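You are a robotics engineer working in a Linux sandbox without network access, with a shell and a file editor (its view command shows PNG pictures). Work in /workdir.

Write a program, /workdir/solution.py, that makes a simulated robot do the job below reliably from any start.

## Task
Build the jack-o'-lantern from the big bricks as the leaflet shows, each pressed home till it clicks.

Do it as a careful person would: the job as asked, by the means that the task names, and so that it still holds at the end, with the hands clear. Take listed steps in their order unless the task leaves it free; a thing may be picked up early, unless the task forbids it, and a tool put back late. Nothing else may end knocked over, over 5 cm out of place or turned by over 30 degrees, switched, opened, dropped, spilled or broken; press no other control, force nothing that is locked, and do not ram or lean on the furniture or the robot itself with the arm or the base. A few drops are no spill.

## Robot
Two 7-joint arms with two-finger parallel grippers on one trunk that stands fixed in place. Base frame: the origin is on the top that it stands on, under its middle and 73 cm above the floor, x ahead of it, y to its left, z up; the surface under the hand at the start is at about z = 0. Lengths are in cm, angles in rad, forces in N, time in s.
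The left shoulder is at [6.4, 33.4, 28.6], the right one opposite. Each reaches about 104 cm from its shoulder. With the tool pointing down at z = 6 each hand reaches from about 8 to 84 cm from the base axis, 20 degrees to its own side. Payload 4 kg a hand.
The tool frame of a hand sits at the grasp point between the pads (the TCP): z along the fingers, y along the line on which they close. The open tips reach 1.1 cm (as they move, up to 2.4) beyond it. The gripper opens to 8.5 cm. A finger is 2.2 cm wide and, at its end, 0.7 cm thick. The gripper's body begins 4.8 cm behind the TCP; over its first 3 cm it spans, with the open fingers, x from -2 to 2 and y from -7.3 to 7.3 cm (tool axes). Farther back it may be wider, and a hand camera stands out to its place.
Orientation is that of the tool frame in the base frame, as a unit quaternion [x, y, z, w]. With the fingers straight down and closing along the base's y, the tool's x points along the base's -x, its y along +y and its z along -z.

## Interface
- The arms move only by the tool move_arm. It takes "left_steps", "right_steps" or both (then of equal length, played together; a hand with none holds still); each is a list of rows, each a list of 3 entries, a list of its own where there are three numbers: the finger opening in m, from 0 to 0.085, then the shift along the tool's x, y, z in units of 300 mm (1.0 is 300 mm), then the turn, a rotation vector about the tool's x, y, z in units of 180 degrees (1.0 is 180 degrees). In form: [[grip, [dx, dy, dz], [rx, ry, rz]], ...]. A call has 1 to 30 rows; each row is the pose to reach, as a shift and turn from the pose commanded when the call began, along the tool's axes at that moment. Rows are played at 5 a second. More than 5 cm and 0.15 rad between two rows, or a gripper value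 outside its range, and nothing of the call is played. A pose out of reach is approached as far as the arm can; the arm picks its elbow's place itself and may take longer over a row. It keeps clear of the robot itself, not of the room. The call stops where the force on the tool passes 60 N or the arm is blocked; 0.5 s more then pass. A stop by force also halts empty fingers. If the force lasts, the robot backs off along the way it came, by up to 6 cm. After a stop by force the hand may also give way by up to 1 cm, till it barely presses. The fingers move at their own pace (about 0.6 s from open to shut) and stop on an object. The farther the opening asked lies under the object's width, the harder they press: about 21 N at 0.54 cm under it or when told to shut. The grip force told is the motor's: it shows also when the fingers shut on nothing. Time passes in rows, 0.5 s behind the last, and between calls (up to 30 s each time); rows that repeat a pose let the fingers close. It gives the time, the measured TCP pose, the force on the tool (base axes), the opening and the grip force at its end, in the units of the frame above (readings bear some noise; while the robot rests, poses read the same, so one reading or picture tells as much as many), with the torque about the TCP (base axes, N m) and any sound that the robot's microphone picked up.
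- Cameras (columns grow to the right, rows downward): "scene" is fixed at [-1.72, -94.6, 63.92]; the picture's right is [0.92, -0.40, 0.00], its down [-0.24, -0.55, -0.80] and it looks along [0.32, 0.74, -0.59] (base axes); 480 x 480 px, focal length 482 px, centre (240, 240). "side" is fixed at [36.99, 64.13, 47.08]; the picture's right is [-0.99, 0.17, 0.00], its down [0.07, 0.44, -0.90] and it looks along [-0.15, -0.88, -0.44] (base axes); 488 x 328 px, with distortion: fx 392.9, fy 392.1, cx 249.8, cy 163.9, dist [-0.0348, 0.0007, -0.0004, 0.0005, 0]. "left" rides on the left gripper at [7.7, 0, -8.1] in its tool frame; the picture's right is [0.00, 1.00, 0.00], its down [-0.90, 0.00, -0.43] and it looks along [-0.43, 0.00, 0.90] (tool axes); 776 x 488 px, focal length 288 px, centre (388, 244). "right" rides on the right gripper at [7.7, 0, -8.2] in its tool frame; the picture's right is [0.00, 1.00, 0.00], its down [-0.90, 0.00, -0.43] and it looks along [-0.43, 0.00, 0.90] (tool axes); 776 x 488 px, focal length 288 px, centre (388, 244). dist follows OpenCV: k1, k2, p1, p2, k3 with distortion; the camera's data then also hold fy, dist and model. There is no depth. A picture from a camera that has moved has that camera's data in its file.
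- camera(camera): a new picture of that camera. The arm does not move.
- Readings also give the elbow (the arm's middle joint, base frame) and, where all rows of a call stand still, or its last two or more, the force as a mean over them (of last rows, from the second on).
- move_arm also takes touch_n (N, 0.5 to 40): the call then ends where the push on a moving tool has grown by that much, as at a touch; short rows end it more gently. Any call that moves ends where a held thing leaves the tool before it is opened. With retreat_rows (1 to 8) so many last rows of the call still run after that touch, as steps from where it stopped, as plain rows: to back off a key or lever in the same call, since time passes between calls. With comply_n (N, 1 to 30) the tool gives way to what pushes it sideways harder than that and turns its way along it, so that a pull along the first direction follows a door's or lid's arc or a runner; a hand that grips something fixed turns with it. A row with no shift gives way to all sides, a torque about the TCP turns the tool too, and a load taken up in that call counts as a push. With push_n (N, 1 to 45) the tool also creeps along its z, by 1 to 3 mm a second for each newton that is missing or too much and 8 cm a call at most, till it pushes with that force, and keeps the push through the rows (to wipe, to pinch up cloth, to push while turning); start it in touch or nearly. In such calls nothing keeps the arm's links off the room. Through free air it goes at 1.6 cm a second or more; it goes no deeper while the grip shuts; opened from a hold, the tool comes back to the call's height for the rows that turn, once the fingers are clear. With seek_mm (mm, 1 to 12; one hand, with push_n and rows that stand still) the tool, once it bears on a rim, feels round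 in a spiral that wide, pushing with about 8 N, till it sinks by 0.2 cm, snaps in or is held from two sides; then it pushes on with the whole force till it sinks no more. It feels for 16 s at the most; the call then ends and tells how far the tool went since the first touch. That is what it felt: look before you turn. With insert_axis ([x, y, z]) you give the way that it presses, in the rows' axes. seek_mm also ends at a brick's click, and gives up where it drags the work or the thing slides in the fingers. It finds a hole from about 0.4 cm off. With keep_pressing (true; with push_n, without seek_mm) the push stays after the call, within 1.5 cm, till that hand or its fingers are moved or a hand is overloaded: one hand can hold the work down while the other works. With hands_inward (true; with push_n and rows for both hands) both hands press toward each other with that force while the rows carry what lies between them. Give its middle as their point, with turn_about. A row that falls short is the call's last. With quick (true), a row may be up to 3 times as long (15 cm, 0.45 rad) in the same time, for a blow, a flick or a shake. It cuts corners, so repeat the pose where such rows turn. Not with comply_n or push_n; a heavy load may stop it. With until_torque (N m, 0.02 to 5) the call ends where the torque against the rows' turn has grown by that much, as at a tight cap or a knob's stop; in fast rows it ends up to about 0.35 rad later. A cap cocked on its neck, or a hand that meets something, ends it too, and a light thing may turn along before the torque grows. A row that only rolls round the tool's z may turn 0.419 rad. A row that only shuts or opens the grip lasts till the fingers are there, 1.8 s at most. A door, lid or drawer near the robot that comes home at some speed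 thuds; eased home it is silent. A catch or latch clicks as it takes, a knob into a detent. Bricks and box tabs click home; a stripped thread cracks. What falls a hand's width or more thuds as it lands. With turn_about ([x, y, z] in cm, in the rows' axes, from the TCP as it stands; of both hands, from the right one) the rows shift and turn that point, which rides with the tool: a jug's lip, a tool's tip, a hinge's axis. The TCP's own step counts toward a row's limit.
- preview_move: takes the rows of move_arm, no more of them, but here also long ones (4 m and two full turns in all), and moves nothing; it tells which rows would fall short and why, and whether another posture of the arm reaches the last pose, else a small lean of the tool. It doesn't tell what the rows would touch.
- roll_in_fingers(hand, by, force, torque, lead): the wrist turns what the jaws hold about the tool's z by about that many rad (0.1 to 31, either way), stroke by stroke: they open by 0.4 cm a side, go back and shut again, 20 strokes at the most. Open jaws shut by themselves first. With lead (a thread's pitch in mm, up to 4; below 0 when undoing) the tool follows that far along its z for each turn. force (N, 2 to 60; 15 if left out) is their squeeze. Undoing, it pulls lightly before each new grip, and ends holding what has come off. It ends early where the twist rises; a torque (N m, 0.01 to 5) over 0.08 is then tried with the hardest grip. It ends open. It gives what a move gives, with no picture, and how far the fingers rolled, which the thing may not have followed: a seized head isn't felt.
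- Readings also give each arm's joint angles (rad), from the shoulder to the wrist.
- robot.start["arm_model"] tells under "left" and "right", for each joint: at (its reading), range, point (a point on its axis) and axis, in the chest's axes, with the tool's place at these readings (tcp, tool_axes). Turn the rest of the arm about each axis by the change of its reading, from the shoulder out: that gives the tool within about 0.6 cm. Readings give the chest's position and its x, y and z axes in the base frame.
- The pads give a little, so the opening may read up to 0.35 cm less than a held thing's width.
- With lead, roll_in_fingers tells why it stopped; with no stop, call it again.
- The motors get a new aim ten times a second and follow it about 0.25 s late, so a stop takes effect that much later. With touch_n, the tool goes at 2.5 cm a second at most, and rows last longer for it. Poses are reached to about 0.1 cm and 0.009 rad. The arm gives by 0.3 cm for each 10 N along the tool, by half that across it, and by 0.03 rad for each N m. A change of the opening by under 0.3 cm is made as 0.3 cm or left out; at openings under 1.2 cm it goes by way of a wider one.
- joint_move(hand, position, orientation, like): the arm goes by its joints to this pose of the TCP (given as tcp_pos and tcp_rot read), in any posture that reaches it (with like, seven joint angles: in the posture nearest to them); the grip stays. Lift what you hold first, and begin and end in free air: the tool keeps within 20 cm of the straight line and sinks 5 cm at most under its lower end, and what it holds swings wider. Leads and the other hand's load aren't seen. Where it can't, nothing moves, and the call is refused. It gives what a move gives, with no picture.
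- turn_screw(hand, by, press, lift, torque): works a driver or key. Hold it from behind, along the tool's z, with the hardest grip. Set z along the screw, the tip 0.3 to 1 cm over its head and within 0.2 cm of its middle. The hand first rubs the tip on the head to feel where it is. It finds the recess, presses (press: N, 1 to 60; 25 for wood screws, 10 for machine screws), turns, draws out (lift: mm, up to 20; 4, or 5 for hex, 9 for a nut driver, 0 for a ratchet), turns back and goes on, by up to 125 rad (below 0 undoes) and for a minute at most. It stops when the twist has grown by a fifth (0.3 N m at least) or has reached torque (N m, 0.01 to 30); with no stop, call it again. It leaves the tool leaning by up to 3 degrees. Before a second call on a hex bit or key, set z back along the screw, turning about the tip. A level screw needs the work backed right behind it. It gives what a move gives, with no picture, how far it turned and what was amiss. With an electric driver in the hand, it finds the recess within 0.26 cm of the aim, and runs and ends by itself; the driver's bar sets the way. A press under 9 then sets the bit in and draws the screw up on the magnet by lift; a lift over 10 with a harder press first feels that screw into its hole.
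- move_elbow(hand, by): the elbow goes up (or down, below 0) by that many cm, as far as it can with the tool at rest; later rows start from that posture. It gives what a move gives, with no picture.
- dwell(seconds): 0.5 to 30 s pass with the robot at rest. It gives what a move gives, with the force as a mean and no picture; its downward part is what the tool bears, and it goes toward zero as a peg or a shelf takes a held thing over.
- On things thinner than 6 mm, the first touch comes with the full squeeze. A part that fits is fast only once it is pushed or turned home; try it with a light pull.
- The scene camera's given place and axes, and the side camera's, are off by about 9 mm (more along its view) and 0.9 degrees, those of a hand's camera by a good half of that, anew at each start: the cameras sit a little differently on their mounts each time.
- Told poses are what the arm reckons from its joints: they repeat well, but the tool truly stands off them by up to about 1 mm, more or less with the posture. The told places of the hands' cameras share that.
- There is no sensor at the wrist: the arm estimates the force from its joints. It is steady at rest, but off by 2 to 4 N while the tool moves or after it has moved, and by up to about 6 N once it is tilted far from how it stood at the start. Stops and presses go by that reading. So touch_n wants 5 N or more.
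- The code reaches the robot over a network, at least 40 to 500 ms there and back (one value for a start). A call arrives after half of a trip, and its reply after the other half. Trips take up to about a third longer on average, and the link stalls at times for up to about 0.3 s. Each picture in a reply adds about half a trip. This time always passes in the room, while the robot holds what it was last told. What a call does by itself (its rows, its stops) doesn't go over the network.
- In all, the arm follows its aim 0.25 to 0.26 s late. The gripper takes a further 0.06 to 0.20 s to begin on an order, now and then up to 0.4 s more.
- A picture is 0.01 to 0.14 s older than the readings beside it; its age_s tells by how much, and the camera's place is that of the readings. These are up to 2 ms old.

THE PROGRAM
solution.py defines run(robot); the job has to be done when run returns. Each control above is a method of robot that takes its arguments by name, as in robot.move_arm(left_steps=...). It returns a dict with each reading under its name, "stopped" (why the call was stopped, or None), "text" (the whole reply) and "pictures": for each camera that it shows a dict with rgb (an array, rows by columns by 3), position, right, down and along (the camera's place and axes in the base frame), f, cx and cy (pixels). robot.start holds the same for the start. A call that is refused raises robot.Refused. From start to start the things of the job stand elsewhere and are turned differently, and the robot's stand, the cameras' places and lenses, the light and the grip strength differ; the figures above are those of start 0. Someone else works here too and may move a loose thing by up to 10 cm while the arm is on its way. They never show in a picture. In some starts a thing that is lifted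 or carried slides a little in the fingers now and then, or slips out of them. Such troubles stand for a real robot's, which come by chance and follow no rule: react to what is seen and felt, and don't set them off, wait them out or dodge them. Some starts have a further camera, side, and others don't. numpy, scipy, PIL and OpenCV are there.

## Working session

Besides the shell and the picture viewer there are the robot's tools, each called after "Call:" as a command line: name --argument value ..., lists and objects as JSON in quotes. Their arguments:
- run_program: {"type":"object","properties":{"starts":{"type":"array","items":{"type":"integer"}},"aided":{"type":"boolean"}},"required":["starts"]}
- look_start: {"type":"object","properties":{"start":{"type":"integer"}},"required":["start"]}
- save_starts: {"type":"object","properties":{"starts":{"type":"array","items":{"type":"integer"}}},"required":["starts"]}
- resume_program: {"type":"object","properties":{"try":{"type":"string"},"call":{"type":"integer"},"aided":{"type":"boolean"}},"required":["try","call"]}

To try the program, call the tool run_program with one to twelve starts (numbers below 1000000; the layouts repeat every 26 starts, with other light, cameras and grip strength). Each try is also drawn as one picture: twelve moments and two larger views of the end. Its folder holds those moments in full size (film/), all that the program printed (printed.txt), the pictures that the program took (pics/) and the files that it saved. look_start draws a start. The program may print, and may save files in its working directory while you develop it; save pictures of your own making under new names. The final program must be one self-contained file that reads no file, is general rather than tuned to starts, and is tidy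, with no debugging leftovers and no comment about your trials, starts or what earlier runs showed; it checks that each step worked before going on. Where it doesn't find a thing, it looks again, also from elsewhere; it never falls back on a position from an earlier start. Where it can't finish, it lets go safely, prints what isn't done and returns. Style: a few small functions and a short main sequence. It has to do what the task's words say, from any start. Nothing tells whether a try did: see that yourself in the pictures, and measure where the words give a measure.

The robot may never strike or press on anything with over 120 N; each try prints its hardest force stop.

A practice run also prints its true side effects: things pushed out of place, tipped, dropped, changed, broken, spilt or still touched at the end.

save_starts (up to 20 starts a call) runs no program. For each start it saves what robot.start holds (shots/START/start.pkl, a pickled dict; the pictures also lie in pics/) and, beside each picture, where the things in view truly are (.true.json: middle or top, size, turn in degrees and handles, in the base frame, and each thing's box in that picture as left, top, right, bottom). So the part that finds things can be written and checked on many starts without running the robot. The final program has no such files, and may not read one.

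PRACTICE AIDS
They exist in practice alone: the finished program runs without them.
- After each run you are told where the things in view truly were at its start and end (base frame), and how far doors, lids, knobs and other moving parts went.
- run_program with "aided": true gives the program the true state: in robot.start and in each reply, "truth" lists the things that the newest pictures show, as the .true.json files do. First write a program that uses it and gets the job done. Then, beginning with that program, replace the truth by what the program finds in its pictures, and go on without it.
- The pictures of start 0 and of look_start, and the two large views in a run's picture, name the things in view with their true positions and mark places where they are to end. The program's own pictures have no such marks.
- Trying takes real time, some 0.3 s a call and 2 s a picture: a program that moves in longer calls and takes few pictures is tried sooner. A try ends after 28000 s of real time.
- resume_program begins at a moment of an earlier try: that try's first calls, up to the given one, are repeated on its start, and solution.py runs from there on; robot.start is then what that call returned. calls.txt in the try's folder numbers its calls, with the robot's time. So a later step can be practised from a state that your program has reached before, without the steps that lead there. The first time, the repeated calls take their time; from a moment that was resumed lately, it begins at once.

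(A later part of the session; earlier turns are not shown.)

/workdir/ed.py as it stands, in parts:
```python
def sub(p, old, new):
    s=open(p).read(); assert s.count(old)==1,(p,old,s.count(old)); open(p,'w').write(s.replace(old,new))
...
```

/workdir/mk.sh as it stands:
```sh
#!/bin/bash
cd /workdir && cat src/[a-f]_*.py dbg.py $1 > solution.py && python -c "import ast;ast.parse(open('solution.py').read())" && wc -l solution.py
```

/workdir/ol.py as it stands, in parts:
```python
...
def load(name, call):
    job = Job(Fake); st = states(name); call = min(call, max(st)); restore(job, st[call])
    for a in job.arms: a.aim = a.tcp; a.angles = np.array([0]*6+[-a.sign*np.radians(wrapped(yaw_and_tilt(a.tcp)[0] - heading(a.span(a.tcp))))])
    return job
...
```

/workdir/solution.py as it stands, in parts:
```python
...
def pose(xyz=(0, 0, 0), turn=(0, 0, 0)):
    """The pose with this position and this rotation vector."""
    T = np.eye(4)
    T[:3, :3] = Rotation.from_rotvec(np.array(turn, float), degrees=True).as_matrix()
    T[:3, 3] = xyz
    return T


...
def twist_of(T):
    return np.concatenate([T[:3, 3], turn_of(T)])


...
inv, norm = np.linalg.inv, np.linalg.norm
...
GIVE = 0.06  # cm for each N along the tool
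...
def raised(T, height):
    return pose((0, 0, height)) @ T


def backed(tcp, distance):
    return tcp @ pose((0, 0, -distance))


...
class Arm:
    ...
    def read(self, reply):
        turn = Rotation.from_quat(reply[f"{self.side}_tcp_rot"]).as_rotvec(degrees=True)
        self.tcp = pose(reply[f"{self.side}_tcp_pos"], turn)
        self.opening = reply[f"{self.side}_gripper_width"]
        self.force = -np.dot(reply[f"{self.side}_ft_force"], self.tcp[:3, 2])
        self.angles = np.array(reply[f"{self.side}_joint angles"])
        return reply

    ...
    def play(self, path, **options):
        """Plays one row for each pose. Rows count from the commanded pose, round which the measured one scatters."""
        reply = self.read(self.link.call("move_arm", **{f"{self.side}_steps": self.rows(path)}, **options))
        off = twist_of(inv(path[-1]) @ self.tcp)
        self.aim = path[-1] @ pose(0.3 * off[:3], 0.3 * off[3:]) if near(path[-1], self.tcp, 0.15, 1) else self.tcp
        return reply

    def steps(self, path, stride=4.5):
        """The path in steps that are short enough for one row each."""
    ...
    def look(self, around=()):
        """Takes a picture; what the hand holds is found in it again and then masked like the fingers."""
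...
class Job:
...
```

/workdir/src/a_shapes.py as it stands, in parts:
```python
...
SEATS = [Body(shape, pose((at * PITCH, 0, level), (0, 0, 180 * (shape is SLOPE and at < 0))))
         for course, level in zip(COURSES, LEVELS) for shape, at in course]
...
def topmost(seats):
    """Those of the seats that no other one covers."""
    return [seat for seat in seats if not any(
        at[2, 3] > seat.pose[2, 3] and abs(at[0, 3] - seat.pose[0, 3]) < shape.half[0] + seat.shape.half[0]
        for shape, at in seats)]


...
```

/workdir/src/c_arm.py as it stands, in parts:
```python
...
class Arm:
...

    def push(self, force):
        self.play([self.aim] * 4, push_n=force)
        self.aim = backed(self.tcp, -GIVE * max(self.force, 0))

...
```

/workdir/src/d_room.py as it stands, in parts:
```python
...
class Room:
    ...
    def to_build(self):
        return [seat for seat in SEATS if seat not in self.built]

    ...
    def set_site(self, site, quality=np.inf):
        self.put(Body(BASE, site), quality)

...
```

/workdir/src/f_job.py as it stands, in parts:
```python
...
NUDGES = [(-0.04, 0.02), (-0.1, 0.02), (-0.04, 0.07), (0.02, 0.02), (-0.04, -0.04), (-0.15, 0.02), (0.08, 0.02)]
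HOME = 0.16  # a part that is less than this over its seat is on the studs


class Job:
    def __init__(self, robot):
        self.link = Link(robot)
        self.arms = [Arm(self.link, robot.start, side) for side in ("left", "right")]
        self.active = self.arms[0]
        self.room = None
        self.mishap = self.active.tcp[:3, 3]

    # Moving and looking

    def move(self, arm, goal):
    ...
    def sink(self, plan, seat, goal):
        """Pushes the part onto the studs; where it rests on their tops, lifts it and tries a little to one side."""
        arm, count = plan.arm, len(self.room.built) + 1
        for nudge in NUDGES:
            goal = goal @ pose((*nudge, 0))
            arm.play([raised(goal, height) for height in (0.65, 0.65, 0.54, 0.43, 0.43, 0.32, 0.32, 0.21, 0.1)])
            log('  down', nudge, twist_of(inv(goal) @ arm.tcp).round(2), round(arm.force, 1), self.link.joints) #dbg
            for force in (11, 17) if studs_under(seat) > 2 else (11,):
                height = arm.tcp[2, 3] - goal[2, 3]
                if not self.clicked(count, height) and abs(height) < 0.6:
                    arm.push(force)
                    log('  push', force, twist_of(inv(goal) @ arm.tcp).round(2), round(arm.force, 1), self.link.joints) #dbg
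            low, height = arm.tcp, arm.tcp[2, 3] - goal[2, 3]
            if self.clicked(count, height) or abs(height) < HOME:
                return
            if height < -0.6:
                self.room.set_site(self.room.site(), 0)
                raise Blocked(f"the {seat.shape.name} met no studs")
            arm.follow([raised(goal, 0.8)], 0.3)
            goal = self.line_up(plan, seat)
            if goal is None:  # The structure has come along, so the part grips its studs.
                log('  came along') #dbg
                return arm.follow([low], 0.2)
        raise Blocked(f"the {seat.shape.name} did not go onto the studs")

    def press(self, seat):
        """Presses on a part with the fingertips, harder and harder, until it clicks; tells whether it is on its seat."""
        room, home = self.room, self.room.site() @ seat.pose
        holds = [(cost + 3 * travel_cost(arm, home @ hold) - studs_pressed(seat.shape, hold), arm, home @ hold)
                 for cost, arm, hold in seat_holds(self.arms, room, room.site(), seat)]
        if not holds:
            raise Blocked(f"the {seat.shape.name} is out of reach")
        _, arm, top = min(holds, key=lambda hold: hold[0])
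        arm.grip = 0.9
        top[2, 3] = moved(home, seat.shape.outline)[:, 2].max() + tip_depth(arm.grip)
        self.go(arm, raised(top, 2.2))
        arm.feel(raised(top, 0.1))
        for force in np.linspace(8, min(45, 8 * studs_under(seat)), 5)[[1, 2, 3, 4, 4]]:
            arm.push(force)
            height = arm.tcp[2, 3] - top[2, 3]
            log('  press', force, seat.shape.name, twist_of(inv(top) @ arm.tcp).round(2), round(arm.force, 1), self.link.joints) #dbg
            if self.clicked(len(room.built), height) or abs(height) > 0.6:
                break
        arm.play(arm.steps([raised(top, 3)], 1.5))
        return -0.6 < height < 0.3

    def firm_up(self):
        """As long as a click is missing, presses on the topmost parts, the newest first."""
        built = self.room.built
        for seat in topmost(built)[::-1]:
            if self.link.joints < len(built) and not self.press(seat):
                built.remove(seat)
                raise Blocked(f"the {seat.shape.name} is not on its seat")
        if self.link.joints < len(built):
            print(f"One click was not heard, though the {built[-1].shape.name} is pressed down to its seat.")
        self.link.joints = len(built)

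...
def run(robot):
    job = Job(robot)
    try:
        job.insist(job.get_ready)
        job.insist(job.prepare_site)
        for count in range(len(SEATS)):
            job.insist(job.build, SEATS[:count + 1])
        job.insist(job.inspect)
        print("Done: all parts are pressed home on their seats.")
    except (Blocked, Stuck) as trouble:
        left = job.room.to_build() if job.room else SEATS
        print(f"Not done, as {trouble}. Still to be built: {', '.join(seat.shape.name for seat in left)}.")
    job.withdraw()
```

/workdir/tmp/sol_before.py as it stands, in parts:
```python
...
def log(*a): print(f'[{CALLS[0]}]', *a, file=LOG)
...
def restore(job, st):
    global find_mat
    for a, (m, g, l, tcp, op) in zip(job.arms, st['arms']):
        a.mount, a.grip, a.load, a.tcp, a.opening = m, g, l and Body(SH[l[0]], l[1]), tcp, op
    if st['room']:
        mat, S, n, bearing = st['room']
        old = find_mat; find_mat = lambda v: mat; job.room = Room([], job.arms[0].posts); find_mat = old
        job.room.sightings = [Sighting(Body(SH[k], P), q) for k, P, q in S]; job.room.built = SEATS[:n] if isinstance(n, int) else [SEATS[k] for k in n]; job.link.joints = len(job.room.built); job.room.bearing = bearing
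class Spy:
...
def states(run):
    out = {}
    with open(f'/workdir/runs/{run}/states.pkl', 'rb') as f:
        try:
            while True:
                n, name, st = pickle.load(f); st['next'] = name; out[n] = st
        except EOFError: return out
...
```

```bash
cd /workdir && cat src/a_shapes.py && cat src/e_plan.py
```

```text
"""Builds the leaflet's jack-o'-lantern from the big bricks, guided by the two hand cameras.

Lengths are in cm, angles in degrees, poses are 4x4 matrices in the base frame.
"""
import contextlib
import itertools
from collections import namedtuple

import cv2
import numpy as np
from scipy.ndimage import gaussian_filter, maximum_filter
from scipy.optimize import least_squares
from scipy.spatial import ConvexHull, cKDTree
from scipy.spatial.transform import Rotation

PITCH, BRICK, PLATE = 1.6, 1.92, 0.64
STUD_HEIGHT, STUD_RADIUS, HOLE_RADIUS, WALL, LIP = 0.43, 0.47, 0.28, 0.3, 0.7
MAT_TOP = 0.9
AROUND = np.array([(np.cos(t), np.sin(t), 0) for t in np.arange(8) * np.pi / 4])


# ---------------------------------------------------------------- poses

def pose(xyz=(0, 0, 0), turn=(0, 0, 0)):
    """The pose with this position and this rotation vector."""
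    T = np.eye(4)
    T[:3, :3] = Rotation.from_rotvec(np.array(turn, float), degrees=True).as_matrix()
    T[:3, 3] = xyz
    return T


def turn_of(T):
    return Rotation.from_matrix(T[:3, :3]).as_rotvec(degrees=True)


def twist_of(T):
    return np.concatenate([T[:3, 3], turn_of(T)])


def near(a, b, distance, angle):
    off = twist_of(inv(a) @ b)
    return norm(off[:3]) < distance and norm(off[3:]) < angle


def moved(T, points):
    return points @ T[:3, :3].T + T[:3, 3]


def heading(vector):
    return np.degrees(np.arctan2(vector[1], vector[0]))


def lean_of(T):
    """How far the pose's z axis is off the vertical."""
    return np.degrees(np.arccos(np.clip(T[2, 2], -1, 1)))


def wrapped(angle):
    return (angle + 180) % 360 - 180


def lattice(*axes):
    return np.stack(np.meshgrid(*axes, indexing="ij"), -1).reshape(-1, len(axes))


inv, norm = np.linalg.inv, np.linalg.norm


# ---------------------------------------------------------------- parts

class Shape:
    """A convex prism along y with studs; its origin is the middle of its underside."""

    def __init__(self, name, colour, cols, rows, height, top="studs"):
        self.name, self.colour, self.height, self.top = name, colour, height, top
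        self.half = a, b = np.array([cols, rows]) * PITCH / 2 - 0.03
        crest = [(a, LIP), (0, height)] if top == "slope" else [(a, height)]
        profile = [(-a, 0), (a, 0), *crest, (-a, height)]
        front, back = (np.array([(x, y, z) for x, z in profile]) for y in (-b, b))
        self.planes = np.unique(ConvexHull([*front, *back]).equations.round(6), axis=0)
        stud_cols = {"studs": cols, "slope": 1, "smooth": 0}[top]
        self.studs = [np.array([(i - (cols - 1) / 2) * PITCH, (j - (rows - 1) / 2) * PITCH, height + STUD_HEIGHT])
                      for i in range(stud_cols) for j in range(rows)]
        self.outline = np.vstack([front, back, *(stud + STUD_RADIUS * AROUND for stud in self.studs)])
        self.middle, self.extent = np.array([0, 0, height / 2]), np.array([a, b, height / 2])
        self.turns = 1 if top == "slope" else 4 if cols == rows else 2

        # Edge samples: point, direction, and whether it lies on the rim of a dark hole, in a stud or in a tube below.
        hollow = np.array([(1, 1, 0), (1, -1, 0), (-1, -1, 0), (-1, 1, 0)]) * (a - WALL, b - WALL, 0)
        tubes = (lattice(range(1, cols), range(1, rows), [0]) - (cols / 2, rows / 2, 0)) * PITCH if rows == 2 else []
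        sides = [side for loop in (front, back, hollow) for side in zip(loop, np.roll(loop, 1, 0))]
        samples = []
        for p, q in [*zip(front, back), *sides]:
            count = max(1, round(norm(q - p) / 0.3))
            samples += [(*(p + (q - p) * (k + 0.5) / count), *(q - p) / norm(q - p), 0) for k in range(count)]
        samples += [(*(stud + HOLE_RADIUS * r), -r[1], r[0], 0, 1) for stud in self.studs for r in AROUND]
        samples += [(*(tube + STUD_RADIUS * r), r[1], -r[0], 0, 1) for tube in tubes for r in AROUND]
        self.edges = np.array(samples)
        self.edge_faces = self.edges[:, :3] @ self.planes[:, :3].T + self.planes[:, 3] > -0.01

    def between_faces(self, axis):
        """The middle and the half size of the box in which the part has two opposite faces across this axis."""
        low, high = np.array([*-self.half, 0]), np.array([*self.half, self.height])
        if axis == 2 and self.studs:
            high[2] += STUD_HEIGHT
        if self.top == "slope":
            high = np.minimum(high, [(np.inf, np.inf, LIP), (0.8, np.inf, np.inf), (0, np.inf, np.inf)][axis])
        return (low + high) / 2, (high - low) / 2


class Body(namedtuple("Body", "shape pose")):
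    """A part in a pose; it equals only itself."""

    __eq__, __hash__ = object.__eq__, object.__hash__


BASE = Shape("base plate", "green", 10, 6, PLATE)
ORANGE_1, ORANGE_2, ORANGE_3, ORANGE_4 = (Shape(f"orange 2x{n}", "orange", n, 2, BRICK) for n in (1, 2, 3, 4))
BLACK_2, BLACK_4 = (Shape(f"black 2x{n}", "black", n, 2, BRICK) for n in (2, 4))
YELLOW = Shape("yellow 2x2", "yellow", 2, 2, BRICK)
SLOPE = Shape("orange slope", "orange", 2, 2, BRICK, "slope")
LEAF = Shape("green 2x3 plate", "green", 3, 2, PLATE)
STALK = Shape("brown 2x2", "brown", 2, 2, BRICK)
TILE = Shape("brown tile", "brown", 2, 2, PLATE, "smooth")

# The leaflet, step by step: each part with its middle, in studs from the middle of the base plate.
COURSES = [
    [(ORANGE_3, -1.5), (ORANGE_3, 1.5)],
    [(BLACK_4, 0), (ORANGE_2, -3), (ORANGE_2, 3)],
    [(YELLOW, 0), (ORANGE_3, -2.5), (ORANGE_3, 2.5)],
    [(ORANGE_2, 0), (BLACK_2, -2), (BLACK_2, 2), (ORANGE_1, -3.5), (ORANGE_1, 3.5)],
    [(ORANGE_4, 0), (SLOPE, -3), (SLOPE, 3)],
    [(LEAF, -0.5)],
    [(STALK, 0)],
    [(TILE, 0)],
]
LEVELS = PLATE + np.cumsum([0] + [course[0][0].height for course in COURSES])
SEATS = [Body(shape, pose((at * PITCH, 0, level), (0, 0, 180 * (shape is SLOPE and at < 0))))
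         for course, level in zip(COURSES, LEVELS) for shape, at in course]
KINDS = list(dict.fromkeys(seat.shape for seat in SEATS))


def placed(bodies, T):
    return [Body(shape, T @ at) for shape, at in bodies]


def middle_of(body):
    return moved(body.pose, body.shape.middle)


def edge_points(bodies):
    return np.vstack([np.empty((0, 3))] + [moved(at, shape.edges[:, :3]) for shape, at in bodies])


def studs_under(seat):
    studs = [moved(inv(seat.pose) @ at, stud) for shape, at in (Body(BASE, np.eye(4)), *SEATS) for stud in shape.studs]
    return int((abs(np.array(studs) - (0, 0, STUD_HEIGHT)) < (*seat.shape.half, 0.1)).all(1).sum())


def topmost(seats):
    """Those of the seats that no other one covers."""
    return [seat for seat in seats if not any(
        at[2, 3] > seat.pose[2, 3] and abs(at[0, 3] - seat.pose[0, 3]) < shape.half[0] + seat.shape.half[0]
        for shape, at in seats)]


def inside(body, points):
    return (moved(inv(body.pose), points) @ body.shape.planes[:, :3].T + body.shape.planes[:, 3]).max(1) < 0


def facing(body, eye):
    """Which of the body's edge samples lie on a face that the eye sees at more than a grazing angle."""
    rays = moved(inv(body.pose), eye) - body.shape.edges[:, :3]
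    return (rays @ body.shape.planes[:, :3].T * body.shape.edge_faces).max(1) > 0.15 * norm(rays, axis=1)


def hidden(points, eye, solids):
    """Which points are hidden from the eye by any of the solids, each given as (planes, pose)."""
    out = np.zeros(len(points), bool)
    for planes, T in solids:
        back = inv(T)
        local = moved(back, points)
        height = local @ planes[:, :3].T + planes[:, 3] + 0.015
        rate = (moved(back, eye) - local) @ planes[:, :3].T + 1e-12
        cross = -height / rate
        enter = np.where(rate < 0, cross, 0).max(1).clip(0)
        leave = np.where(rate > 0, cross, 1).min(1)
        out |= enter < leave
    return out


# ---------------------------------------------------------------- planning

Plan = namedtuple("Plan", "cost arm part tcp width hold goal")
Obstacles = namedtuple("Obstacles", "loose solid")
DRAG_OPENING, AFTER_DRAG = 2.5, 5.7
GRIP_PLACES = ((0, 0.35), (0.7, 0.35), (-0.7, 0.35), (0, 0.1))  # sideways, and the tips beyond the middle
SLANTS = (0, 15, -15, 30, -30, 40, -40, 50, -50, 60, -60)


def obstacles(room, apart=None, later=()):
    """Points on the loose parts, which may be brushed, and on everything that may not."""
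    loose = [body for body in room.parts() if body is not apart]
    structure = room.structure() + placed(later, room.site())
    return Obstacles(edge_points(loose), np.vstack([edge_points(structure), room.leaflet, room.posts]))


def pose_cost(arm, room, tcp, openings, things):
    """How awkward it is to come in to this pose along the tool's axis; infinite if it can't be done."""
    cost = max(arm.strain(tcp), arm.strain(backed(tcp, APPROACH)))
    for opening in openings if cost < np.inf else ():
        boxes = hand_boxes(opening)
        corners = moved(tcp, box_corners(boxes))
        loose = gaps(tcp, boxes, things.loose)
        solid = np.minimum(gaps(tcp, boxes, things.solid), gaps(backed(tcp, APPROACH), boxes, things.solid))
        if (room.above_ground(corners).min(1) < MARGINS / 2).any() or (solid < MARGINS).any() or (loose < 0.05).any():
            return np.inf
        off_end = np.maximum(room.mat[0, 1] - corners[..., 1], corners[..., 1] - room.mat[1, 1])[corners[..., 2] < 13]
        cost += (0.6 - loose).clip(0).max() * 2 + (2 - solid[2:]).clip(0).max() / 4 + off_end.max(initial=3) / 10 - 0.3
    return cost


def travel_cost(arm, tcp):
    away = twist_of(inv(arm.tcp) @ tcp)
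    return norm(away[:3]) / 150 + norm(away[3:]) / 600 + 0.15 * min(1, norm(away[:3]) / 10 + norm(away[3:]) / 30)


def building_holds(seat):
    """Tool poses, in the part's frame, that leave the fingers clear of the neighbours and press over the support."""
    shape, outward = seat.shape, np.sign(seat.pose[0, 3] * seat.pose[0, 0])
    best = {ORANGE_1: 0.5, ORANGE_2: -0.35, SLOPE: -0.25}.get(shape, 0) * outward
    slides = [0, -0.8, 0.8] if shape.half[0] > 2 else [0]
    height = (0.65 if shape.height == BRICK else 0.1) + tip_depth(2 * shape.half[1])
    return [(abs(slide), tool_at((best + slide, 0, height), yaw)) for slide in slides for yaw in (0, 180)]


def studs_pressed(shape, hold):
    """How many studs the nearly shut fingertips bear on; on too few they may dig in."""
    return sum(abs(stud[0] - hold[0, 3]) < 1.3 for stud in shape.studs)


def seat_holds(arms, room, site, seat):
    """The arms and holds with which a seat can be reached, with their costs."""
    things = Obstacles(np.empty((0, 3)), np.vstack([room.leaflet, room.posts]))
    for arm, (cost, hold) in itertools.product(arms, building_holds(seat)):
        cost += pose_cost(arm, room, site @ seat.pose @ hold, [2 * seat.shape.half[1] + SPARE], things)
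        if cost < np.inf:
            yield cost, arm, hold


def building_plans(room, part, holds, later=()):
    """The ways to take a part straight from where it lies to a seat that is reached with these holds."""
    things, width = obstacles(room, part, later), 2 * part.shape.half[1]
    for (cost, arm, hold), turn in itertools.product(holds, np.arange(0, 360, 360 / part.shape.turns)):
        tcp = part.pose @ pose(turn=(0, 0, turn)) @ hold
        if lean_of(part.pose) < 30:
            cost += pose_cost(arm, room, tcp, [width + SPARE, width], things) + travel_cost(arm, tcp)
            if cost < np.inf:
                yield Plan(cost, arm, part, tcp, width, inv(hold), None)


def next_holds(arms, room, shape):
    """The holds for the next seat of this kind; all of them as long as that seat is out of reach."""
    seat = next(seat for seat in room.to_build() + SEATS if seat.shape is shape)
    return list(seat_holds(arms, room, room.site(), seat)) or [(cost, arm, hold) for arm in arms
                                                               for cost, hold in building_holds(seat)]


def flips_needed(shape, T):
    """How many quarter turns in the fingers it takes to stand a part upright."""
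    y, z = T[2, 1:3]
    return 0 if z > 0.7 else 2 if z < -0.7 or shape is SLOPE and abs(y) > 0.7 else 1


def off_ground(room, tcp, width):
    """The pose, raised as far as the fingertips need."""
    tips = moved(tcp, box_corners(hand_boxes(width)[:2]))
    return raised(tcp, max(0, 0.13 - room.above_ground(tips).min()))


def ways_down(shape, hold, flips):
    """The faces on which a held part can be put down so that it lies so many flips from upright."""
    faces = [UPRIGHT, ON_END, ON_SIDE, ON_OTHER_SIDE] + ([] if shape is SLOPE else [ON_OTHER_END, UPSIDE_DOWN])
    return [face for face in faces if flips_needed(shape, face) == flips
            and (face @ inv(hold))[2, 2] < -0.48 and abs((face @ inv(hold))[2, 1]) < 0.3]


def moving_grips(arms, room, part, flips):
    """Grips at any slant on a part that lies in any way, after which it can be left so many flips from upright."""
    shape, at = part
    things = obstacles(room, part)
    for axis, sign, pitch, (slide, depth) in itertools.product((1, 0, 2), (1, -1), SLANTS, GRIP_PLACES):
        across, (centre, extent) = sign * at[:3, axis], shape.between_faces(axis)
        width = 2 * extent[axis]
        rise = np.degrees(np.arcsin(across[2].clip(-1, 1)))
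        level = tool_at(moved(at, centre), heading(across) + 90) @ pose(turn=(-rise, 0, 0))
        aligned = backed(level @ pose((slide, 0, 0), (0, pitch, 0)), tip_depth(width) - depth)
        if abs(across[2]) > 0.5 or not ways_down(shape, inv(aligned) @ at, flips):
            continue
        aligned = off_ground(room, aligned, width)
        local = moved(inv(aligned) @ at, centre + extent * lattice(*[np.linspace(-0.9, 0.9, 9)] * 3))
        area = ((abs(local[:, 0]) < 1.1) & (local[:, 2] < tip_depth(width))).mean() * 8 * extent.prod() / width
        for arm, roll in itertools.product(arms, (0, 15, -15)) if area > 0.25 else ():
            tcp = off_ground(room, aligned @ pose((0, 0, 2), (roll, 0, 0)) @ pose((0, 0, -2)), width)
            cost = (pitch / 60) ** 2 + abs(roll) / 15 + abs(slide) / 7 + 0.3 / area + width / 10 + (axis == 2)
            cost += pose_cost(arm, room, tcp, [width + SPARE, width], things) + travel_cost(arm, tcp)
            if cost < np.inf:
                yield Plan(cost, arm, part, tcp, width, inv(aligned) @ at, None)


def free_spots(room, part, keep_clear=()):
    """Places on the mat with room for the fingers round a part, the nearest and roomiest first."""
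    (near_edge, low), (far_edge, high) = room.mat
    spots = lattice(np.arange(near_edge + 4, far_edge - 6, 2), np.arange(low + 5, high - 5, 2))
    round_site = moved(room.site(), lattice(np.arange(-11, 12), np.arange(-7, 8), [0]))
    taken = np.vstack([obstacles(room, part).loose, round_site, *keep_clear])
    space = cKDTree(taken[:, :2]).query(spots)[0] - norm(part.shape.half)
    cost = norm(spots - middle_of(part)[:2], axis=1) / 30 + (4 - space).clip(0) / 2
    return [spots[k] for k in np.argsort(cost) if space[k] > 1.5]


def handy(arms, room, part, holds):
    """Whether a part that lay like this could be built in, or else be turned toward upright."""
    flips = flips_needed(part.shape, part.pose)
    return any(moving_grips(arms, room, part, flips - 1) if flips else building_plans(room, part, holds))


def setting_down(arms, room, plan, flips, spots, holds):
    """The plan with a goal that leaves its part in a handy place, so many flips from upright; None if there is none."""
    arm, part, things = plan.arm, plan.part, obstacles(room, plan.part)
    spots = [xy for xy in spots if norm(xy - arm.shoulder[:2]) < 75
             and any(32 < norm(xy - builder.shoulder[:2]) < 64 for _, builder, _ in holds)]
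    for xy, rest in itertools.product(spots[:60], ways_down(part.shape, plan.hold, flips)):
        bodies = [resting(part.shape, pose(turn=(0, 0, yaw)) @ rest, xy, MAT_TOP) for yaw in range(0, 360, 30)]
        goals = [off_ground(room, body.pose @ inv(plan.hold), plan.width) for body in bodies]
        for goal in sorted(goals, key=lambda T: arm.strain(T) + travel_cost(arm, T))[:6]:
            cost, fall = pose_cost(arm, room, goal, [plan.width + SPARE], things), (goal @ plan.hold - bodies[0].pose)[2, 3]
            if cost < 1 and handy(arms, room, Body(part.shape, goal @ plan.hold), holds):
                return plan._replace(cost=plan.cost + cost + fall, goal=goal)
    return None


def moving_plan(arms, room, part, keep_clear=()):
    """A good way to take a part and put it down somewhere better; None if there is none."""
    spots, holds = free_spots(room, part, keep_clear), next_holds(arms, room, part.shape)
    for flips in range(flips_needed(part.shape, part.pose) + 1):
        grips = sorted(moving_grips(arms, room, part, flips), key=lambda plan: plan.cost)[:25]
        plans = filter(None, (setting_down(arms, room, plan, flips, spots, holds) for plan in grips))
        best = min(itertools.islice(plans, 3), key=lambda plan: plan.cost, default=None)
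        if best:
            return best
    return None


def off_mat(site):
    """Whether the plate lies flat on the table, below the mat's edge."""
    return moved(site, BASE.outline[:8])[:, 2].max() < PLATE + MAT_TOP / 2


def levelled(site, level=MAT_TOP):
    return pose((*site[:2, 3], level), (0, 0, heading(site[:3, 0])))


def reach_cost(arms, room, site, seat):
    return min((cost for cost, _, _ in seat_holds(arms, room, site, seat)), default=np.inf)


def good_site(arms, room, site, margin):
    """Whether the plate lies flat on the mat, bears a push on the whole wall, and has all empty seats in easy reach."""
    footprint = moved(site, lattice((-6.4, 6.4), (-1.6, 1.6), [0]))
    if lean_of(site) > 2 or room.inside_mat(footprint[:, :2]).min() < 0.5 + 5 * margin:
        return False
    return all(reach_cost(arms, room, site, seat) < 1.3 - margin for seat in room.to_build())


def swept(site, shift):
    """Points on the ground that the plate passes over."""
    area = moved(site, lattice(np.linspace(-8, 8, 17), np.linspace(-4.8, 4.8, 11), [0]))
    return np.vstack([area + shift * share for share in np.linspace(0.2, 1, 5)])


def lying_on(room, area):
    tree = cKDTree(area[:, :2])
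    return [part for part in room.parts() if tree.query(edge_points([part])[:, :2])[0].min() < 0.8]


def plate_shift(arms, room):
    """The shortest way to a good site that crosses the fewest parts."""
    site = levelled(room.site())
    shifts = [shift for shift in lattice(np.arange(-20, 21, 2.0), np.arange(-20, 21, 2.0), [0])
              if room.inside_mat(moved(pose(shift) @ site, BASE.outline)[:, :2]).min() > 0.5]
    for shift in sorted(shifts, key=lambda shift: norm(shift) + 5 * len(lying_on(room, swept(site, shift)))):
        if good_site(arms, room, pose(shift) @ site, 0.6):
            return shift
    raise Stuck("there is no place to build")


def dragging_plans(arms, room, shift):
    """Ways to set two fingertips between the plate's studs, where it lies over the mat, and to draw it along.

    A slanted finger goes in with its corner amid four studs, where it does not wedge.
    """
    things, site = Obstacles(obstacles(room).loose, np.vstack([room.leaflet, room.posts])), room.site()
    for arm, spot, yaw, pitch in itertools.product(arms, lattice(np.arange(-4, 5), np.arange(-2, 3)) * PITCH,
                                                   range(0, 360, 90), (0, 25, -25, 40, -40)):
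        tips = site @ tool_at((*spot, PLATE), yaw)
        under = moved(tips, lattice([0], (-PITCH, PITCH), [0]))
        depth = room.inside_mat(under[:, :2]).min()
        if depth < -1 or (abs(moved(inv(site), under)[:, :2]) > BASE.half - 1).any():
            continue
        slanted = tool_at(tips[:3, 3], heading(tips[:3, 0])) @ pose(turn=(0, pitch, 0))
        tcp = slanted @ pose((1.1 * np.sign(pitch), 0, -tip_depth(DRAG_OPENING)))
        goal = pose(shift) @ tcp
        cost = (pitch / 40) ** 2 + max(0, 2 - depth) + norm(spot) / 8
        cost += pose_cost(arm, room, raised(tcp, 0.3), [DRAG_OPENING], things)
        cost += pose_cost(arm, room, raised(goal, 0.8), [AFTER_DRAG], things)
        if cost < np.inf:
            yield Plan(cost, arm, None, tcp, DRAG_OPENING, None, goal)


def carrying_plans(arms, room, shift):
    """Ways to take the plate by the most central of its topmost parts and to stand it level on the mat."""
    seat = min(topmost(room.built), key=lambda seat: abs(seat.pose[0, 3]))
    for cost, arm, hold in seat_holds(arms, room, room.site(), seat):
        tcp, goal = (site @ seat.pose @ hold for site in (room.site(), pose(shift) @ levelled(room.site())))
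        if arm.strain(goal) < np.inf:
            yield Plan(cost + arm.strain(goal), arm, None, tcp, 2 * seat.shape.half[1], None, goal)


def viewpoints(arm, room, point, distances):
    """Tool poses from which the camera has the point in the open part of its picture."""
    things = obstacles(room)
    for yaw, pitch, roll, distance in itertools.product(range(0, 360, 30), (0, -20, 20, -40), (0, -20, 20), distances):
        tcp = tool_at(point, yaw) @ pose(turn=(roll, pitch, 0)) @ pose((-3.5, 0, -distance))
        if arm.strain(tcp) < 0.6 and gaps(tcp, hand_boxes(WIDE), np.vstack(things)).min() > 3:
            eye = moved(tcp, np.array([7.7, 0, -8]))
            if eye[2] - point[2] > 0.75 * norm(eye - point) and tcp[0, 3] > arm.shoulder[0] + 3:
                yield tcp


def most_different(poses, first, count):
    chosen, weights = [first], (2, 2, 2, 1, 1, 0.5)
    for _ in range(min(count, len(poses))):
        chosen.append(max(poses, key=lambda T: min(norm(twist_of(inv(other) @ T) * weights) for other in chosen)))
    return chosen[1:]


def route(arm, room, goal):
    """A path to the goal that is raised wherever the hand, or what it holds, would come near anything."""
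    things, boxes = obstacles(room), arm.boxes()
    points = np.vstack([things.loose, edge_points(room.structure()), room.leaflet])
    top = edge_points(room.structure())[:, 2].max()

    def lift_for(tcp):
        floor = max(4, top + 0.5) if norm(tcp[:2, 3] - room.site()[:2, 3]) < 20 else 4
        for lift in np.arange(0, 30):
            at = raised(tcp, lift)
            if gaps(at, boxes, points).min() > 1.5 and moved(at, box_corners(boxes))[..., 2].min() > floor:
                return lift
        return 0

    path = arm.sweep(goal)
    lifts = [lift_for(tcp) for tcp in path]
    lifts = [max(lifts[max(0, k - 1):k + 2]) for k in range(len(path))]
    return [raised(tcp, lift) for tcp, lift in zip(path, lifts)] + [goal]
```

```bash
cd /workdir && cat > tmp/e.py <<'EOF'
def run(robot):
    start = robot.start
    spy = Spy(robot); spy.start = {**pickle.load(open('/workdir/shots/0/start.pkl', 'rb')), **start}
    job = Job(spy); arm = job.arms[1]; arm.read(start); arm.grip = 0.9
    home = arm.tcp; arm.aim = backed(home, -GIVE * max(arm.force, 0))
    print('start', arm.tcp.round(2), arm.force, arm.opening)
    def say(what): print(what, twist_of(inv(home) @ arm.tcp).round(2), round(arm.force, 1), arm.opening, 'joints', job.link.joints)
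    def plate():
        t = robot.camera(camera='scene')['truth']; t = t['things'] if isinstance(t, dict) else t
        print('   ', [(b['name'], b['centre'], b['tilt'], b.get('turn')) for b in t if 'base' in b['name'] or 'slope' in b['name'] or '1x2' in b['name'] or '1 x 2' in b['name']])
    plate()
    mid = arm.aim
    for name, tw in [('x', (0.12,0,0,0,0,0)), ('x', (0.24,0,0,0,0,0)), ('y', (0,0.12,0,0,0,0))]:
        for s in (1, -1):
            if job.link.joints < 1:
                arm.play([mid @ pose(s*np.array(tw[:3]), s*np.array(tw[3:]))] * 3); say(f'{name} {s*np.array(tw[:3])}')
    arm.play([mid] * 3); say('mid'); plate()
    arm.play(arm.steps([raised(home, 3)], 1.5)); say('up'); plate()
    arm.look()
EOF
./mk.sh tmp/e.py
```

```text
1818 solution.py
```

Call:
resume_program --try "056_start2621" --call 465 --aided true

```text
start 2621: the program ran to its end; ended at 954 s after 8 calls; force stops 1, the hardest at 74 N; side effects: none; picture: runs/065_start2621/film.png
truly, at the start (base frame, cm): green base plate middle [31.0, -3.6, 1.4], turned -89.0 degrees; orange two-by-three brick middle [22.2, 4.1, 2.1], turned -82.0 degrees; orange two-by-three brick middle [34.0, -19.8, 2.1], turned 77.0 degrees; orange two-by-two brick middle [24.9, -24.4, 2.1], turned 16.0 degrees; black two-by-four brick middle [45.8, 3.8, 2.1], turned 83.0 degrees; orange two-by-two brick middle [43.8, -17.9, 2.1], turned 105.0 degrees; orange two-by-three brick middle [47.8, 21.9, 2.1], turned -105.0 degrees; yellow two-by-two brick middle [42.2, 10.4, 2.1], turned 15.0 degrees; orange two-by-three brick middle [18.2, -31.1, 2.1], turned -156.0 degrees; orange one-by-two brick middle [44.0, 37.7, 2.1], turned -58.0 degrees; black two-by-two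 brick middle [22.2, 10.7, 2.1], turned -11.0 degrees; orange two-by-two brick middle [48.9, -28.0, 2.1], turned -127.0 degrees; black two-by-two brick middle [32.1, 41.6, 2.1], turned 24.0 degrees; orange one-by-two brick middle [24.8, 37.0, 2.1], turned -1.0 degrees; orange two-by-two sloped brick middle [35.9, 16.8, 2.1], turned -73.0 degrees; orange two-by-four brick middle [16.7, 26.1, 1.8], turned -21.0 degrees
truly, at the end (base frame, cm): green base plate middle [31.0, -3.6, 1.4], turned -88.0 degrees; orange two-by-three brick middle [30.9, 0.4, 6.6], turned -88.0 degrees; orange two-by-three brick middle [30.9, -1.2, 2.7], turned 92.0 degrees; orange two-by-two brick middle [31.1, -8.4, 4.6], turned -88.0 degrees; black two-by-four brick middle [31.0, -3.6, 4.6], turned 92.0 degrees; orange two-by-two brick middle [30.8, 1.2, 4.6], turned 92.0 degrees; orange two-by-three brick middle [31.0, -6.0, 2.7], turned -88.0 degrees; yellow two-by-two brick middle [31.0, -3.6, 6.6], turned 2.0 degrees; orange two-by-three brick middle [31.1, -7.6, 6.6], turned 92.0 degrees; orange one-by-two brick middle [30.8, 2.0, 8.5], turned -178.0 degrees; black two-by-two brick middle [30.9, -0.4, 8.5], turned 2.0 degrees; orange two-by-two brick middle [31.0, -3.6, 8.5], turned 2.0 degrees; black two-by-two brick middle [31.1, -6.8, 8.5], turned -88.0 degrees; orange one-by-two brick middle [31.1, -9.2, 8.5], turned 2.0 degrees; orange two-by-two sloped brick middle [30.8, 1.2, 10.4], turned 92.0 degrees; orange two-by-four brick middle [31.0, -3.6, 10.4], turned 92.0 degrees
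start [[-0.02  1.    0.   31.09]
 [ 1.    0.02 -0.   -8.18]
 [-0.   -0.   -1.   13.99]
 [ 0.    0.    0.    1.  ]] 33.7846133534968 0.88
    [('green base plate', [31.0, -3.6, 1.4], 0, None), ('orange two-by-two sloped brick', [30.9, 1.2, 10.4], 0, None)]
x [0.12 0.   0.  ] [ 0.01  0.02 -0.    0.08 -0.24 -0.  ] 33.9 0.93 joints 0
x [-0.12 -0.   -0.  ] [-0.    0.04 -0.01 -0.08 -0.08 -0.16] 4.0 0.88 joints 1
mid [-0.01  0.04  0.04 -0.65  0.15 -0.16] 55.8 0.93 joints 1
    [('green base plate', [31.0, -3.6, 1.4], 0, None), ('orange two-by-two sloped brick', [30.9, 1.2, 10.4], 0, None)]
up [ 0.01 -0.08 -0.88  0.48  0.17  0.16] -2.1 0.88 joints 1
    [('green base plate', [31.0, -3.6, 1.4], 0, None), ('orange two-by-two sloped brick', [30.8, 1.2, 10.4], 0, None)]
```

```bash
cd /workdir && cat > tmp/e.py <<'EOF'
def run(robot):
    start = robot.start
    spy = Spy(robot); spy.start = {**pickle.load(open('/workdir/shots/0/start.pkl', 'rb')), **start}
    job = Job(spy); arm = job.arms[1]; arm.read(start); arm.grip = 0.9
    home = arm.tcp; arm.aim = backed(home, -GIVE * max(arm.force, 0))
    def say(what): print(what, twist_of(inv(home) @ arm.tcp).round(2), round(arm.force, 1), arm.opening, 'joints', job.link.joints)
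    for f in (34, 34, 38, 42, 45, 45):
        if job.link.joints < 1:
            arm.push(f); say(f'push {f}')
    arm.play(arm.steps([raised(home, 3)], 1.5)); say('up')
EOF
./mk.sh tmp/e.py
```

```text
1809 solution.py
```

Call:
resume_program --try "056_start2621" --call 465

```text
start 2621: the program ran to its end; ended at 958 s after 7 calls; force stops 0; side effects: none; picture: runs/066_start2621/film.png
truly, at the start (base frame, cm): green base plate middle [31.0, -3.6, 1.4], turned -89.0 degrees; orange two-by-three brick middle [22.2, 4.1, 2.1], turned -82.0 degrees; orange two-by-three brick middle [34.0, -19.8, 2.1], turned 77.0 degrees; orange two-by-two brick middle [24.9, -24.4, 2.1], turned 16.0 degrees; black two-by-four brick middle [45.8, 3.8, 2.1], turned 83.0 degrees; orange two-by-two brick middle [43.8, -17.9, 2.1], turned 105.0 degrees; orange two-by-three brick middle [47.8, 21.9, 2.1], turned -105.0 degrees; yellow two-by-two brick middle [42.2, 10.4, 2.1], turned 15.0 degrees; orange two-by-three brick middle [18.2, -31.1, 2.1], turned -156.0 degrees; orange one-by-two brick middle [44.0, 37.7, 2.1], turned -58.0 degrees; black two-by-two brick middle [22.2, 10.7, 2.1], turned -11.0 degrees; orange two-by-two brick middle [48.9, -28.0, 2.1], turned -127.0 degrees; black two-by-two brick middle [32.1, 41.6, 2.1], turned 24.0 degrees; orange one-by-two brick middle [24.8, 37.0, 2.1], turned -1.0 degrees; orange two-by-two sloped brick middle [35.9, 16.8, 2.1], turned -73.0 degrees; orange two-by-four brick middle [16.7, 26.1, 1.8], turned -21.0 degrees
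truly, at the end (base frame, cm): green base plate middle [31.0, -3.6, 1.4], turned -88.0 degrees; orange two-by-three brick middle [30.9, 0.4, 6.6], turned -88.0 degrees; orange two-by-three brick middle [30.9, -1.2, 2.7], turned 92.0 degrees; orange two-by-two brick middle [31.2, -8.4, 4.6], turned -88.0 degrees; black two-by-four brick middle [31.0, -3.6, 4.6], turned 92.0 degrees; orange two-by-two brick middle [30.8, 1.2, 4.6], turned 92.0 degrees; orange two-by-three brick middle [31.1, -6.0, 2.7], turned -88.0 degrees; yellow two-by-two brick middle [31.0, -3.6, 6.6], turned 2.0 degrees; orange two-by-three brick middle [31.1, -7.6, 6.6], turned 92.0 degrees; orange one-by-two brick middle [30.8, 2.0, 8.5], turned -178.0 degrees; black two-by-two brick middle [30.9, -0.4, 8.5], turned 2.0 degrees; orange two-by-two brick middle [31.0, -3.6, 8.5], turned 2.0 degrees; black two-by-two brick middle [31.1, -6.8, 8.5], turned -88.0 degrees; orange one-by-two brick middle [31.2, -9.2, 8.5], turned 2.0 degrees; orange two-by-two sloped brick middle [30.9, 1.2, 10.4], turned 92.0 degrees; orange two-by-four brick middle [31.0, -3.6, 10.4], turned 92.0 degrees
push 34 [ 0.  0.  0.  0. -0.  0.] 33.7 0.88 joints 0
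push 34 [ 0.01  0.    0.01  0.   -0.    0.  ] 33.7 0.88 joints 0
push 38 [ 0.01  0.01  0.01  0.   -0.    0.  ] 36.5 0.93 joints 0
push 42 [ 0.01  0.01  0.02  0.   -0.    0.  ] 44.0 0.93 joints 0
push 45 [ 0.01  0.02  0.02  0.   -0.    0.  ] 44.1 0.93 joints 0
push 45 [ 0.01  0.02  0.02  0.   -0.    0.  ] 44.1 0.93 joints 1
up [-0.03 -0.08 -3.91  0.41 -0.08 -0.  ] -1.2 0.88 joints 1
```

```bash
cd /workdir && ls runs | tail -3 && md5sum solution.py keep/final_053.py && cat > tmp/e.py <<'EOF'
def run(robot):
    start = robot.start
    spy = Spy(robot); spy.start = {**pickle.load(open('/workdir/shots/0/start.pkl', 'rb')), **start}
    job = Job(spy); arm = job.arms[1]; arm.read(start); arm.grip = 0.9
    home = arm.tcp; arm.aim = backed(home, -GIVE * max(arm.force, 0))
    def say(what): print(what, twist_of(inv(home) @ arm.tcp).round(2), round(arm.force, 1), arm.opening, 'joints', job.link.joints)
    for d in [(0.15, 0), (0.3, 0), (0, 0.15)]:
        if job.link.joints < 1:
            arm.play([arm.aim @ pose((s * d[0], s * d[1], 0)) for s in (1, 1, -1, -1, 0, 0)], push_n=32)
            arm.aim = backed(arm.tcp, -GIVE * max(arm.force, 0)); say(f'rock {d}')
    for f in (45, 45, 45):
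        if job.link.joints < 1:
            arm.push(f); say(f'push {f}')
    arm.play(arm.steps([raised(home, 3)], 1.5)); say('up')
EOF
./mk.sh tmp/e.py
```

```text
064_start2621
065_start2621
066_start2621
cd10258b82ee1a6914381b2dd581ba66  solution.py
cab3e0386071ce41baa4b0fe738de3ac  keep/final_053.py
1813 solution.py
```

Call:
resume_program --try "056_start2621" --call 465

```text
start 2621: the program ran to its end; ended at 953 s after 3 calls; force stops 0; side effects: none; picture: runs/067_start2621/film.png
truly, at the start (base frame, cm): green base plate middle [31.0, -3.6, 1.4], turned -89.0 degrees; orange two-by-three brick middle [22.2, 4.1, 2.1], turned -82.0 degrees; orange two-by-three brick middle [34.0, -19.8, 2.1], turned 77.0 degrees; orange two-by-two brick middle [24.9, -24.4, 2.1], turned 16.0 degrees; black two-by-four brick middle [45.8, 3.8, 2.1], turned 83.0 degrees; orange two-by-two brick middle [43.8, -17.9, 2.1], turned 105.0 degrees; orange two-by-three brick middle [47.8, 21.9, 2.1], turned -105.0 degrees; yellow two-by-two brick middle [42.2, 10.4, 2.1], turned 15.0 degrees; orange two-by-three brick middle [18.2, -31.1, 2.1], turned -156.0 degrees; orange one-by-two brick middle [44.0, 37.7, 2.1], turned -58.0 degrees; black two-by-two brick middle [22.2, 10.7, 2.1], turned -11.0 degrees; orange two-by-two brick middle [48.9, -28.0, 2.1], turned -127.0 degrees; black two-by-two brick middle [32.1, 41.6, 2.1], turned 24.0 degrees; orange one-by-two brick middle [24.8, 37.0, 2.1], turned -1.0 degrees; orange two-by-two sloped brick middle [35.9, 16.8, 2.1], turned -73.0 degrees; orange two-by-four brick middle [16.7, 26.1, 1.8], turned -21.0 degrees
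truly, at the end (base frame, cm): green base plate middle [31.0, -3.5, 1.4], turned -88.0 degrees; orange two-by-three brick middle [30.9, 0.5, 6.6], turned -88.0 degrees; orange two-by-three brick middle [30.9, -1.1, 2.7], turned 92.0 degrees; orange two-by-two brick middle [31.2, -8.3, 4.6], turned -88.0 degrees; black two-by-four brick middle [31.0, -3.5, 4.6], turned 92.0 degrees; orange two-by-two brick middle [30.9, 1.3, 4.6], turned 92.0 degrees; orange two-by-three brick middle [31.1, -5.9, 2.7], turned -88.0 degrees; yellow two-by-two brick middle [31.0, -3.5, 6.6], turned 2.0 degrees; orange two-by-three brick middle [31.1, -7.5, 6.6], turned 92.0 degrees; orange one-by-two brick middle [30.8, 2.1, 8.5], turned -178.0 degrees; black two-by-two brick middle [30.9, -0.3, 8.5], turned 2.0 degrees; orange two-by-two brick middle [31.0, -3.5, 8.5], turned 2.0 degrees; black two-by-two brick middle [31.1, -6.7, 8.5], turned -88.0 degrees; orange one-by-two brick middle [31.2, -9.1, 8.5], turned 2.0 degrees; orange two-by-two sloped brick middle [30.9, 1.3, 10.4], turned 92.0 degrees; orange two-by-four brick middle [31.0, -3.5, 10.4], turned 92.0 degrees
rock (0.15, 0) [-0.01 -0.    0.01  0.   -0.    0.  ] 33.4 0.93 joints 0
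rock (0.3, 0) [ 0.05  0.03  0.03 -0.    0.16  0.  ] 33.0 0.93 joints 1
up [-0.08 -0.03 -3.69  0.41 -0.08 -0.  ] -1.4 0.88 joints 1
```

```bash
cd /workdir && cat ed.py && grep -n "press" runs/044_start1108/log.txt | tail -12 && cat > tmp/p.py <<'EOF'
import sys; sys.path.insert(0,'/workdir')
from ed import *
sub(C, '''    def push(self, force):
        self.play([self.aim] * 4, push_n=force)
''', '''    def push(self, force, sway=0):
        """Pushes along the tool, swaying so far to either side."""
        sides = (1, 1, -1, -1, 0, 0) if sway else (0, 0, 0, 0)
        self.play([self.aim @ pose((sway * side, 0, 0)) for side in sides], push_n=force)
''')
sub(F, '''HOME = 0.16  # a part that is less than this over its seat is on the studs
''', '''HOME = 0.16  # a part that is less than this over its seat is on the studs
PRESSES = [(1, 0), (1.4, 0.3)]  # how hard, and how far swaying
''')
sub(F, '''        self.mishap = self.active.tcp[:3, 3]

    # Moving''', '''        self.mishap = self.active.tcp[:3, 3]
        self.silent = []

    # Moving''')
sub(F, "    def press(self, seat):", "    def press(self, seat, strength, sway):")
sub(F, "            arm.push(force)\n            height = arm.tcp[2, 3] - top[2, 3]", "            arm.push(min(45, strength * force), sway)\n            height = arm.tcp[2, 3] - top[2, 3]")
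sub(F, "log('  press', force, seat", "log('  press', strength * force, sway, seat")
sub(F, '''        """As long as a click is missing, presses on the topmost parts, the newest first."""
        built = self.room.built
        for seat in topmost(built)[::-1]:
            if self.link.joints < len(built) and not self.press(seat):
''', '''        """As long as a click is missing, presses on the topmost parts, the newest first: straight, then swaying."""
        built = self.room.built
        for manner, seat in itertools.product(PRESSES, topmost(built)[::-1]):
            if self.link.joints < len(built) and not self.press(seat, *manner):
''')
sub(F, '''            print(f"One click was not heard, though the {built[-1].shape.name} is pressed down to its seat.")
''', '''            self.silent.append(built[-1])
''')
sub(F, '''def run(robot):
''', '''def names(seats):
    return ", ".join(seat.shape.name for seat in seats)


def run(robot):
''')
sub(F, '''        print("Done: all parts are pressed home on their seats.")
''', '''        print(f"Not done: all parts are down on their seats, but these did not click: {names(job.silent)}."
              if job.silent else "Done: all parts are pressed home on their seats.")
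''')
sub(F, '''        left = job.room.to_build() if job.room else SEATS
        print(f"Not done, as {trouble}. Still to be built: {', '.join(seat.shape.name for seat in left)}.")
''', '''        print(f"Not done, as {trouble}. Still to be built: {names(job.room.to_build() if job.room else SEATS)}.")
''')
EOF
python tmp/p.py && diff -r keep/src_053 src; cat > tmp/e.py <<'EOF'
def run(robot):
    start = robot.start
    spy = Spy(robot); spy.start = {**pickle.load(open('/workdir/shots/0/start.pkl', 'rb')), **start}
    job = Job(spy)
    st = states('035_start151')[99999]
    restore(job, st)
    for a in job.arms: a.read(start); a.aim = a.tcp; a.load = None
    room = job.room
    room.set_site(pose((31.0, -3.6, 0.9), (0, 0, -88)))
    room.built = SEATS[:16]; job.link.joints = 15
    arm = job.active = job.arms[1]; arm.grip = 0.9
    arm.aim = backed(arm.tcp, -GIVE * max(arm.force, 0))
    arm.play(arm.steps([raised(arm.tcp, 3)], 1.5))
    job.firm_up()
    print('joints', job.link.joints, 'silent', names(job.silent))
    print(open('log.txt').read())
EOF
./mk.sh tmp/e.py; ls runs/035_start151
```

```text
def sub(p, old, new):
    s=open(p).read(); assert s.count(old)==1,(p,old,s.count(old)); open(p,'w').write(s.replace(old,new))
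def between(p,a,b,new):
    s=open(p).read(); i=s.index(a); j=s.index(b,i); open(p,'w').write(s[:i]+new+s[j:])
A,B,C,D,E,F=('/workdir/src/'+n for n in 'a_shapes.py b_vision.py c_arm.py d_room.py e_plan.py f_job.py'.split())
35:[106]   press 17.25 orange 2x3 [ 0.06 -0.09 -0.01  0.19  0.14  0.11] 14.1 2
53:[142]   press 17.25 black 2x4 [ 0.06 -0.02 -0.28 -0.01 -0.06 -0.08] 17.2 2
55:[143]   press 26.5 black 2x4 [ 0.09 -0.08  0.01 -0.01 -0.06 -0.02] 26.0 3
121:[278]   press 17.25 orange 2x3 [ 0.04 -0.02  0.   -0.26  0.03  0.34] 13.2 6
123:[279]   press 26.5 orange 2x3 [ 0.06  0.    0.05 -0.1  -0.01  0.34] 27.0 7
146:[323]   press 17.25 orange 2x3 [ 0.01 -0.04 -0.25  0.23  0.26 -0.2 ] 16.9 7
148:[324]   press 26.5 orange 2x3 [-0.01 -0.03  0.04  0.23  0.26 -0.2 ] 26.0 8
175:[379]   press 14.0 black 2x2 [ 0.04 -0.11  0.05 -0.07  0.08 -0.22] 14.4 10
228:[484]   press 17.25 orange 2x4 [ 0.01 -0.05 -0.22  0.05  0.3  -0.09] 16.8 13
230:[485]   press 26.5 orange 2x4 [-0.03 -0.07  0.07  0.14  0.37 -0.09] 25.4 14
266:[543]   press 17.25 green 2x3 plate [ 0.03 -0.08  0.15 -0.1   0.19  0.11] 11.5 16
268:[544]   press 26.5 green 2x3 plate [ 0.04 -0.06  0.51  0.09  0.32  0.11] 21.8 17
diff -r keep/src_053/c_arm.py src/c_arm.py
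171,172c171,174
<     def push(self, force):
<         self.play([self.aim] * 4, push_n=force)
---
>     def push(self, force, sway=0):
>         """Pushes along the tool, swaying so far to either side."""
>         sides = (1, 1, -1, -1, 0, 0) if sway else (0, 0, 0, 0)
>         self.play([self.aim @ pose((sway * side, 0, 0)) for side in sides], push_n=force)
diff -r keep/src_053/f_job.py src/f_job.py
6a7
> PRESSES = [(1, 0), (1.4, 0.3)]  # how hard, and how far swaying
15a17
>         self.silent = []
344c346
<     def press(self, seat):
---
>     def press(self, seat, strength, sway):
357c359
<             arm.push(force)
---
>             arm.push(min(45, strength * force), sway)
359c361
<             log('  press', force, seat.shape.name, twist_of(inv(top) @ arm.tcp).round(2), round(arm.force, 1), self.link.joints) #dbg
---
>             log('  press', strength * force, sway, seat.shape.name, twist_of(inv(top) @ arm.tcp).round(2), round(arm.force, 1), self.link.joints) #dbg
366c368
<         """As long as a click is missing, presses on the topmost parts, the newest first."""
---
>         """As long as a click is missing, presses on the topmost parts, the newest first: straight, then swaying."""
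368,369c370,371
<         for seat in topmost(built)[::-1]:
<             if self.link.joints < len(built) and not self.press(seat):
---
>         for manner, seat in itertools.product(PRESSES, topmost(built)[::-1]):
>             if self.link.joints < len(built) and not self.press(seat, *manner):
373c375
<             print(f"One click was not heard, though the {built[-1].shape.name} is pressed down to its seat.")
---
>             self.silent.append(built[-1])
471a474,477
> def names(seats):
>     return ", ".join(seat.shape.name for seat in seats)
> 
> 
480c486,487
<         print("Done: all parts are pressed home on their seats.")
---
>         print(f"Not done: all parts are down on their seats, but these did not click: {names(job.silent)}."
>               if job.silent else "Done: all parts are pressed home on their seats.")
482,483c489
<         left = job.room.to_build() if job.room else SEATS
<         print(f"Not done, as {trouble}. Still to be built: {', '.join(seat.shape.name for seat in left)}.")
---
>         print(f"Not done, as {trouble}. Still to be built: {names(job.room.to_build() if job.room else SEATS)}.")
1823 solution.py
calls.txt
film
film.png
log.txt
pics
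printed.txt
solution.py
states.pkl
```

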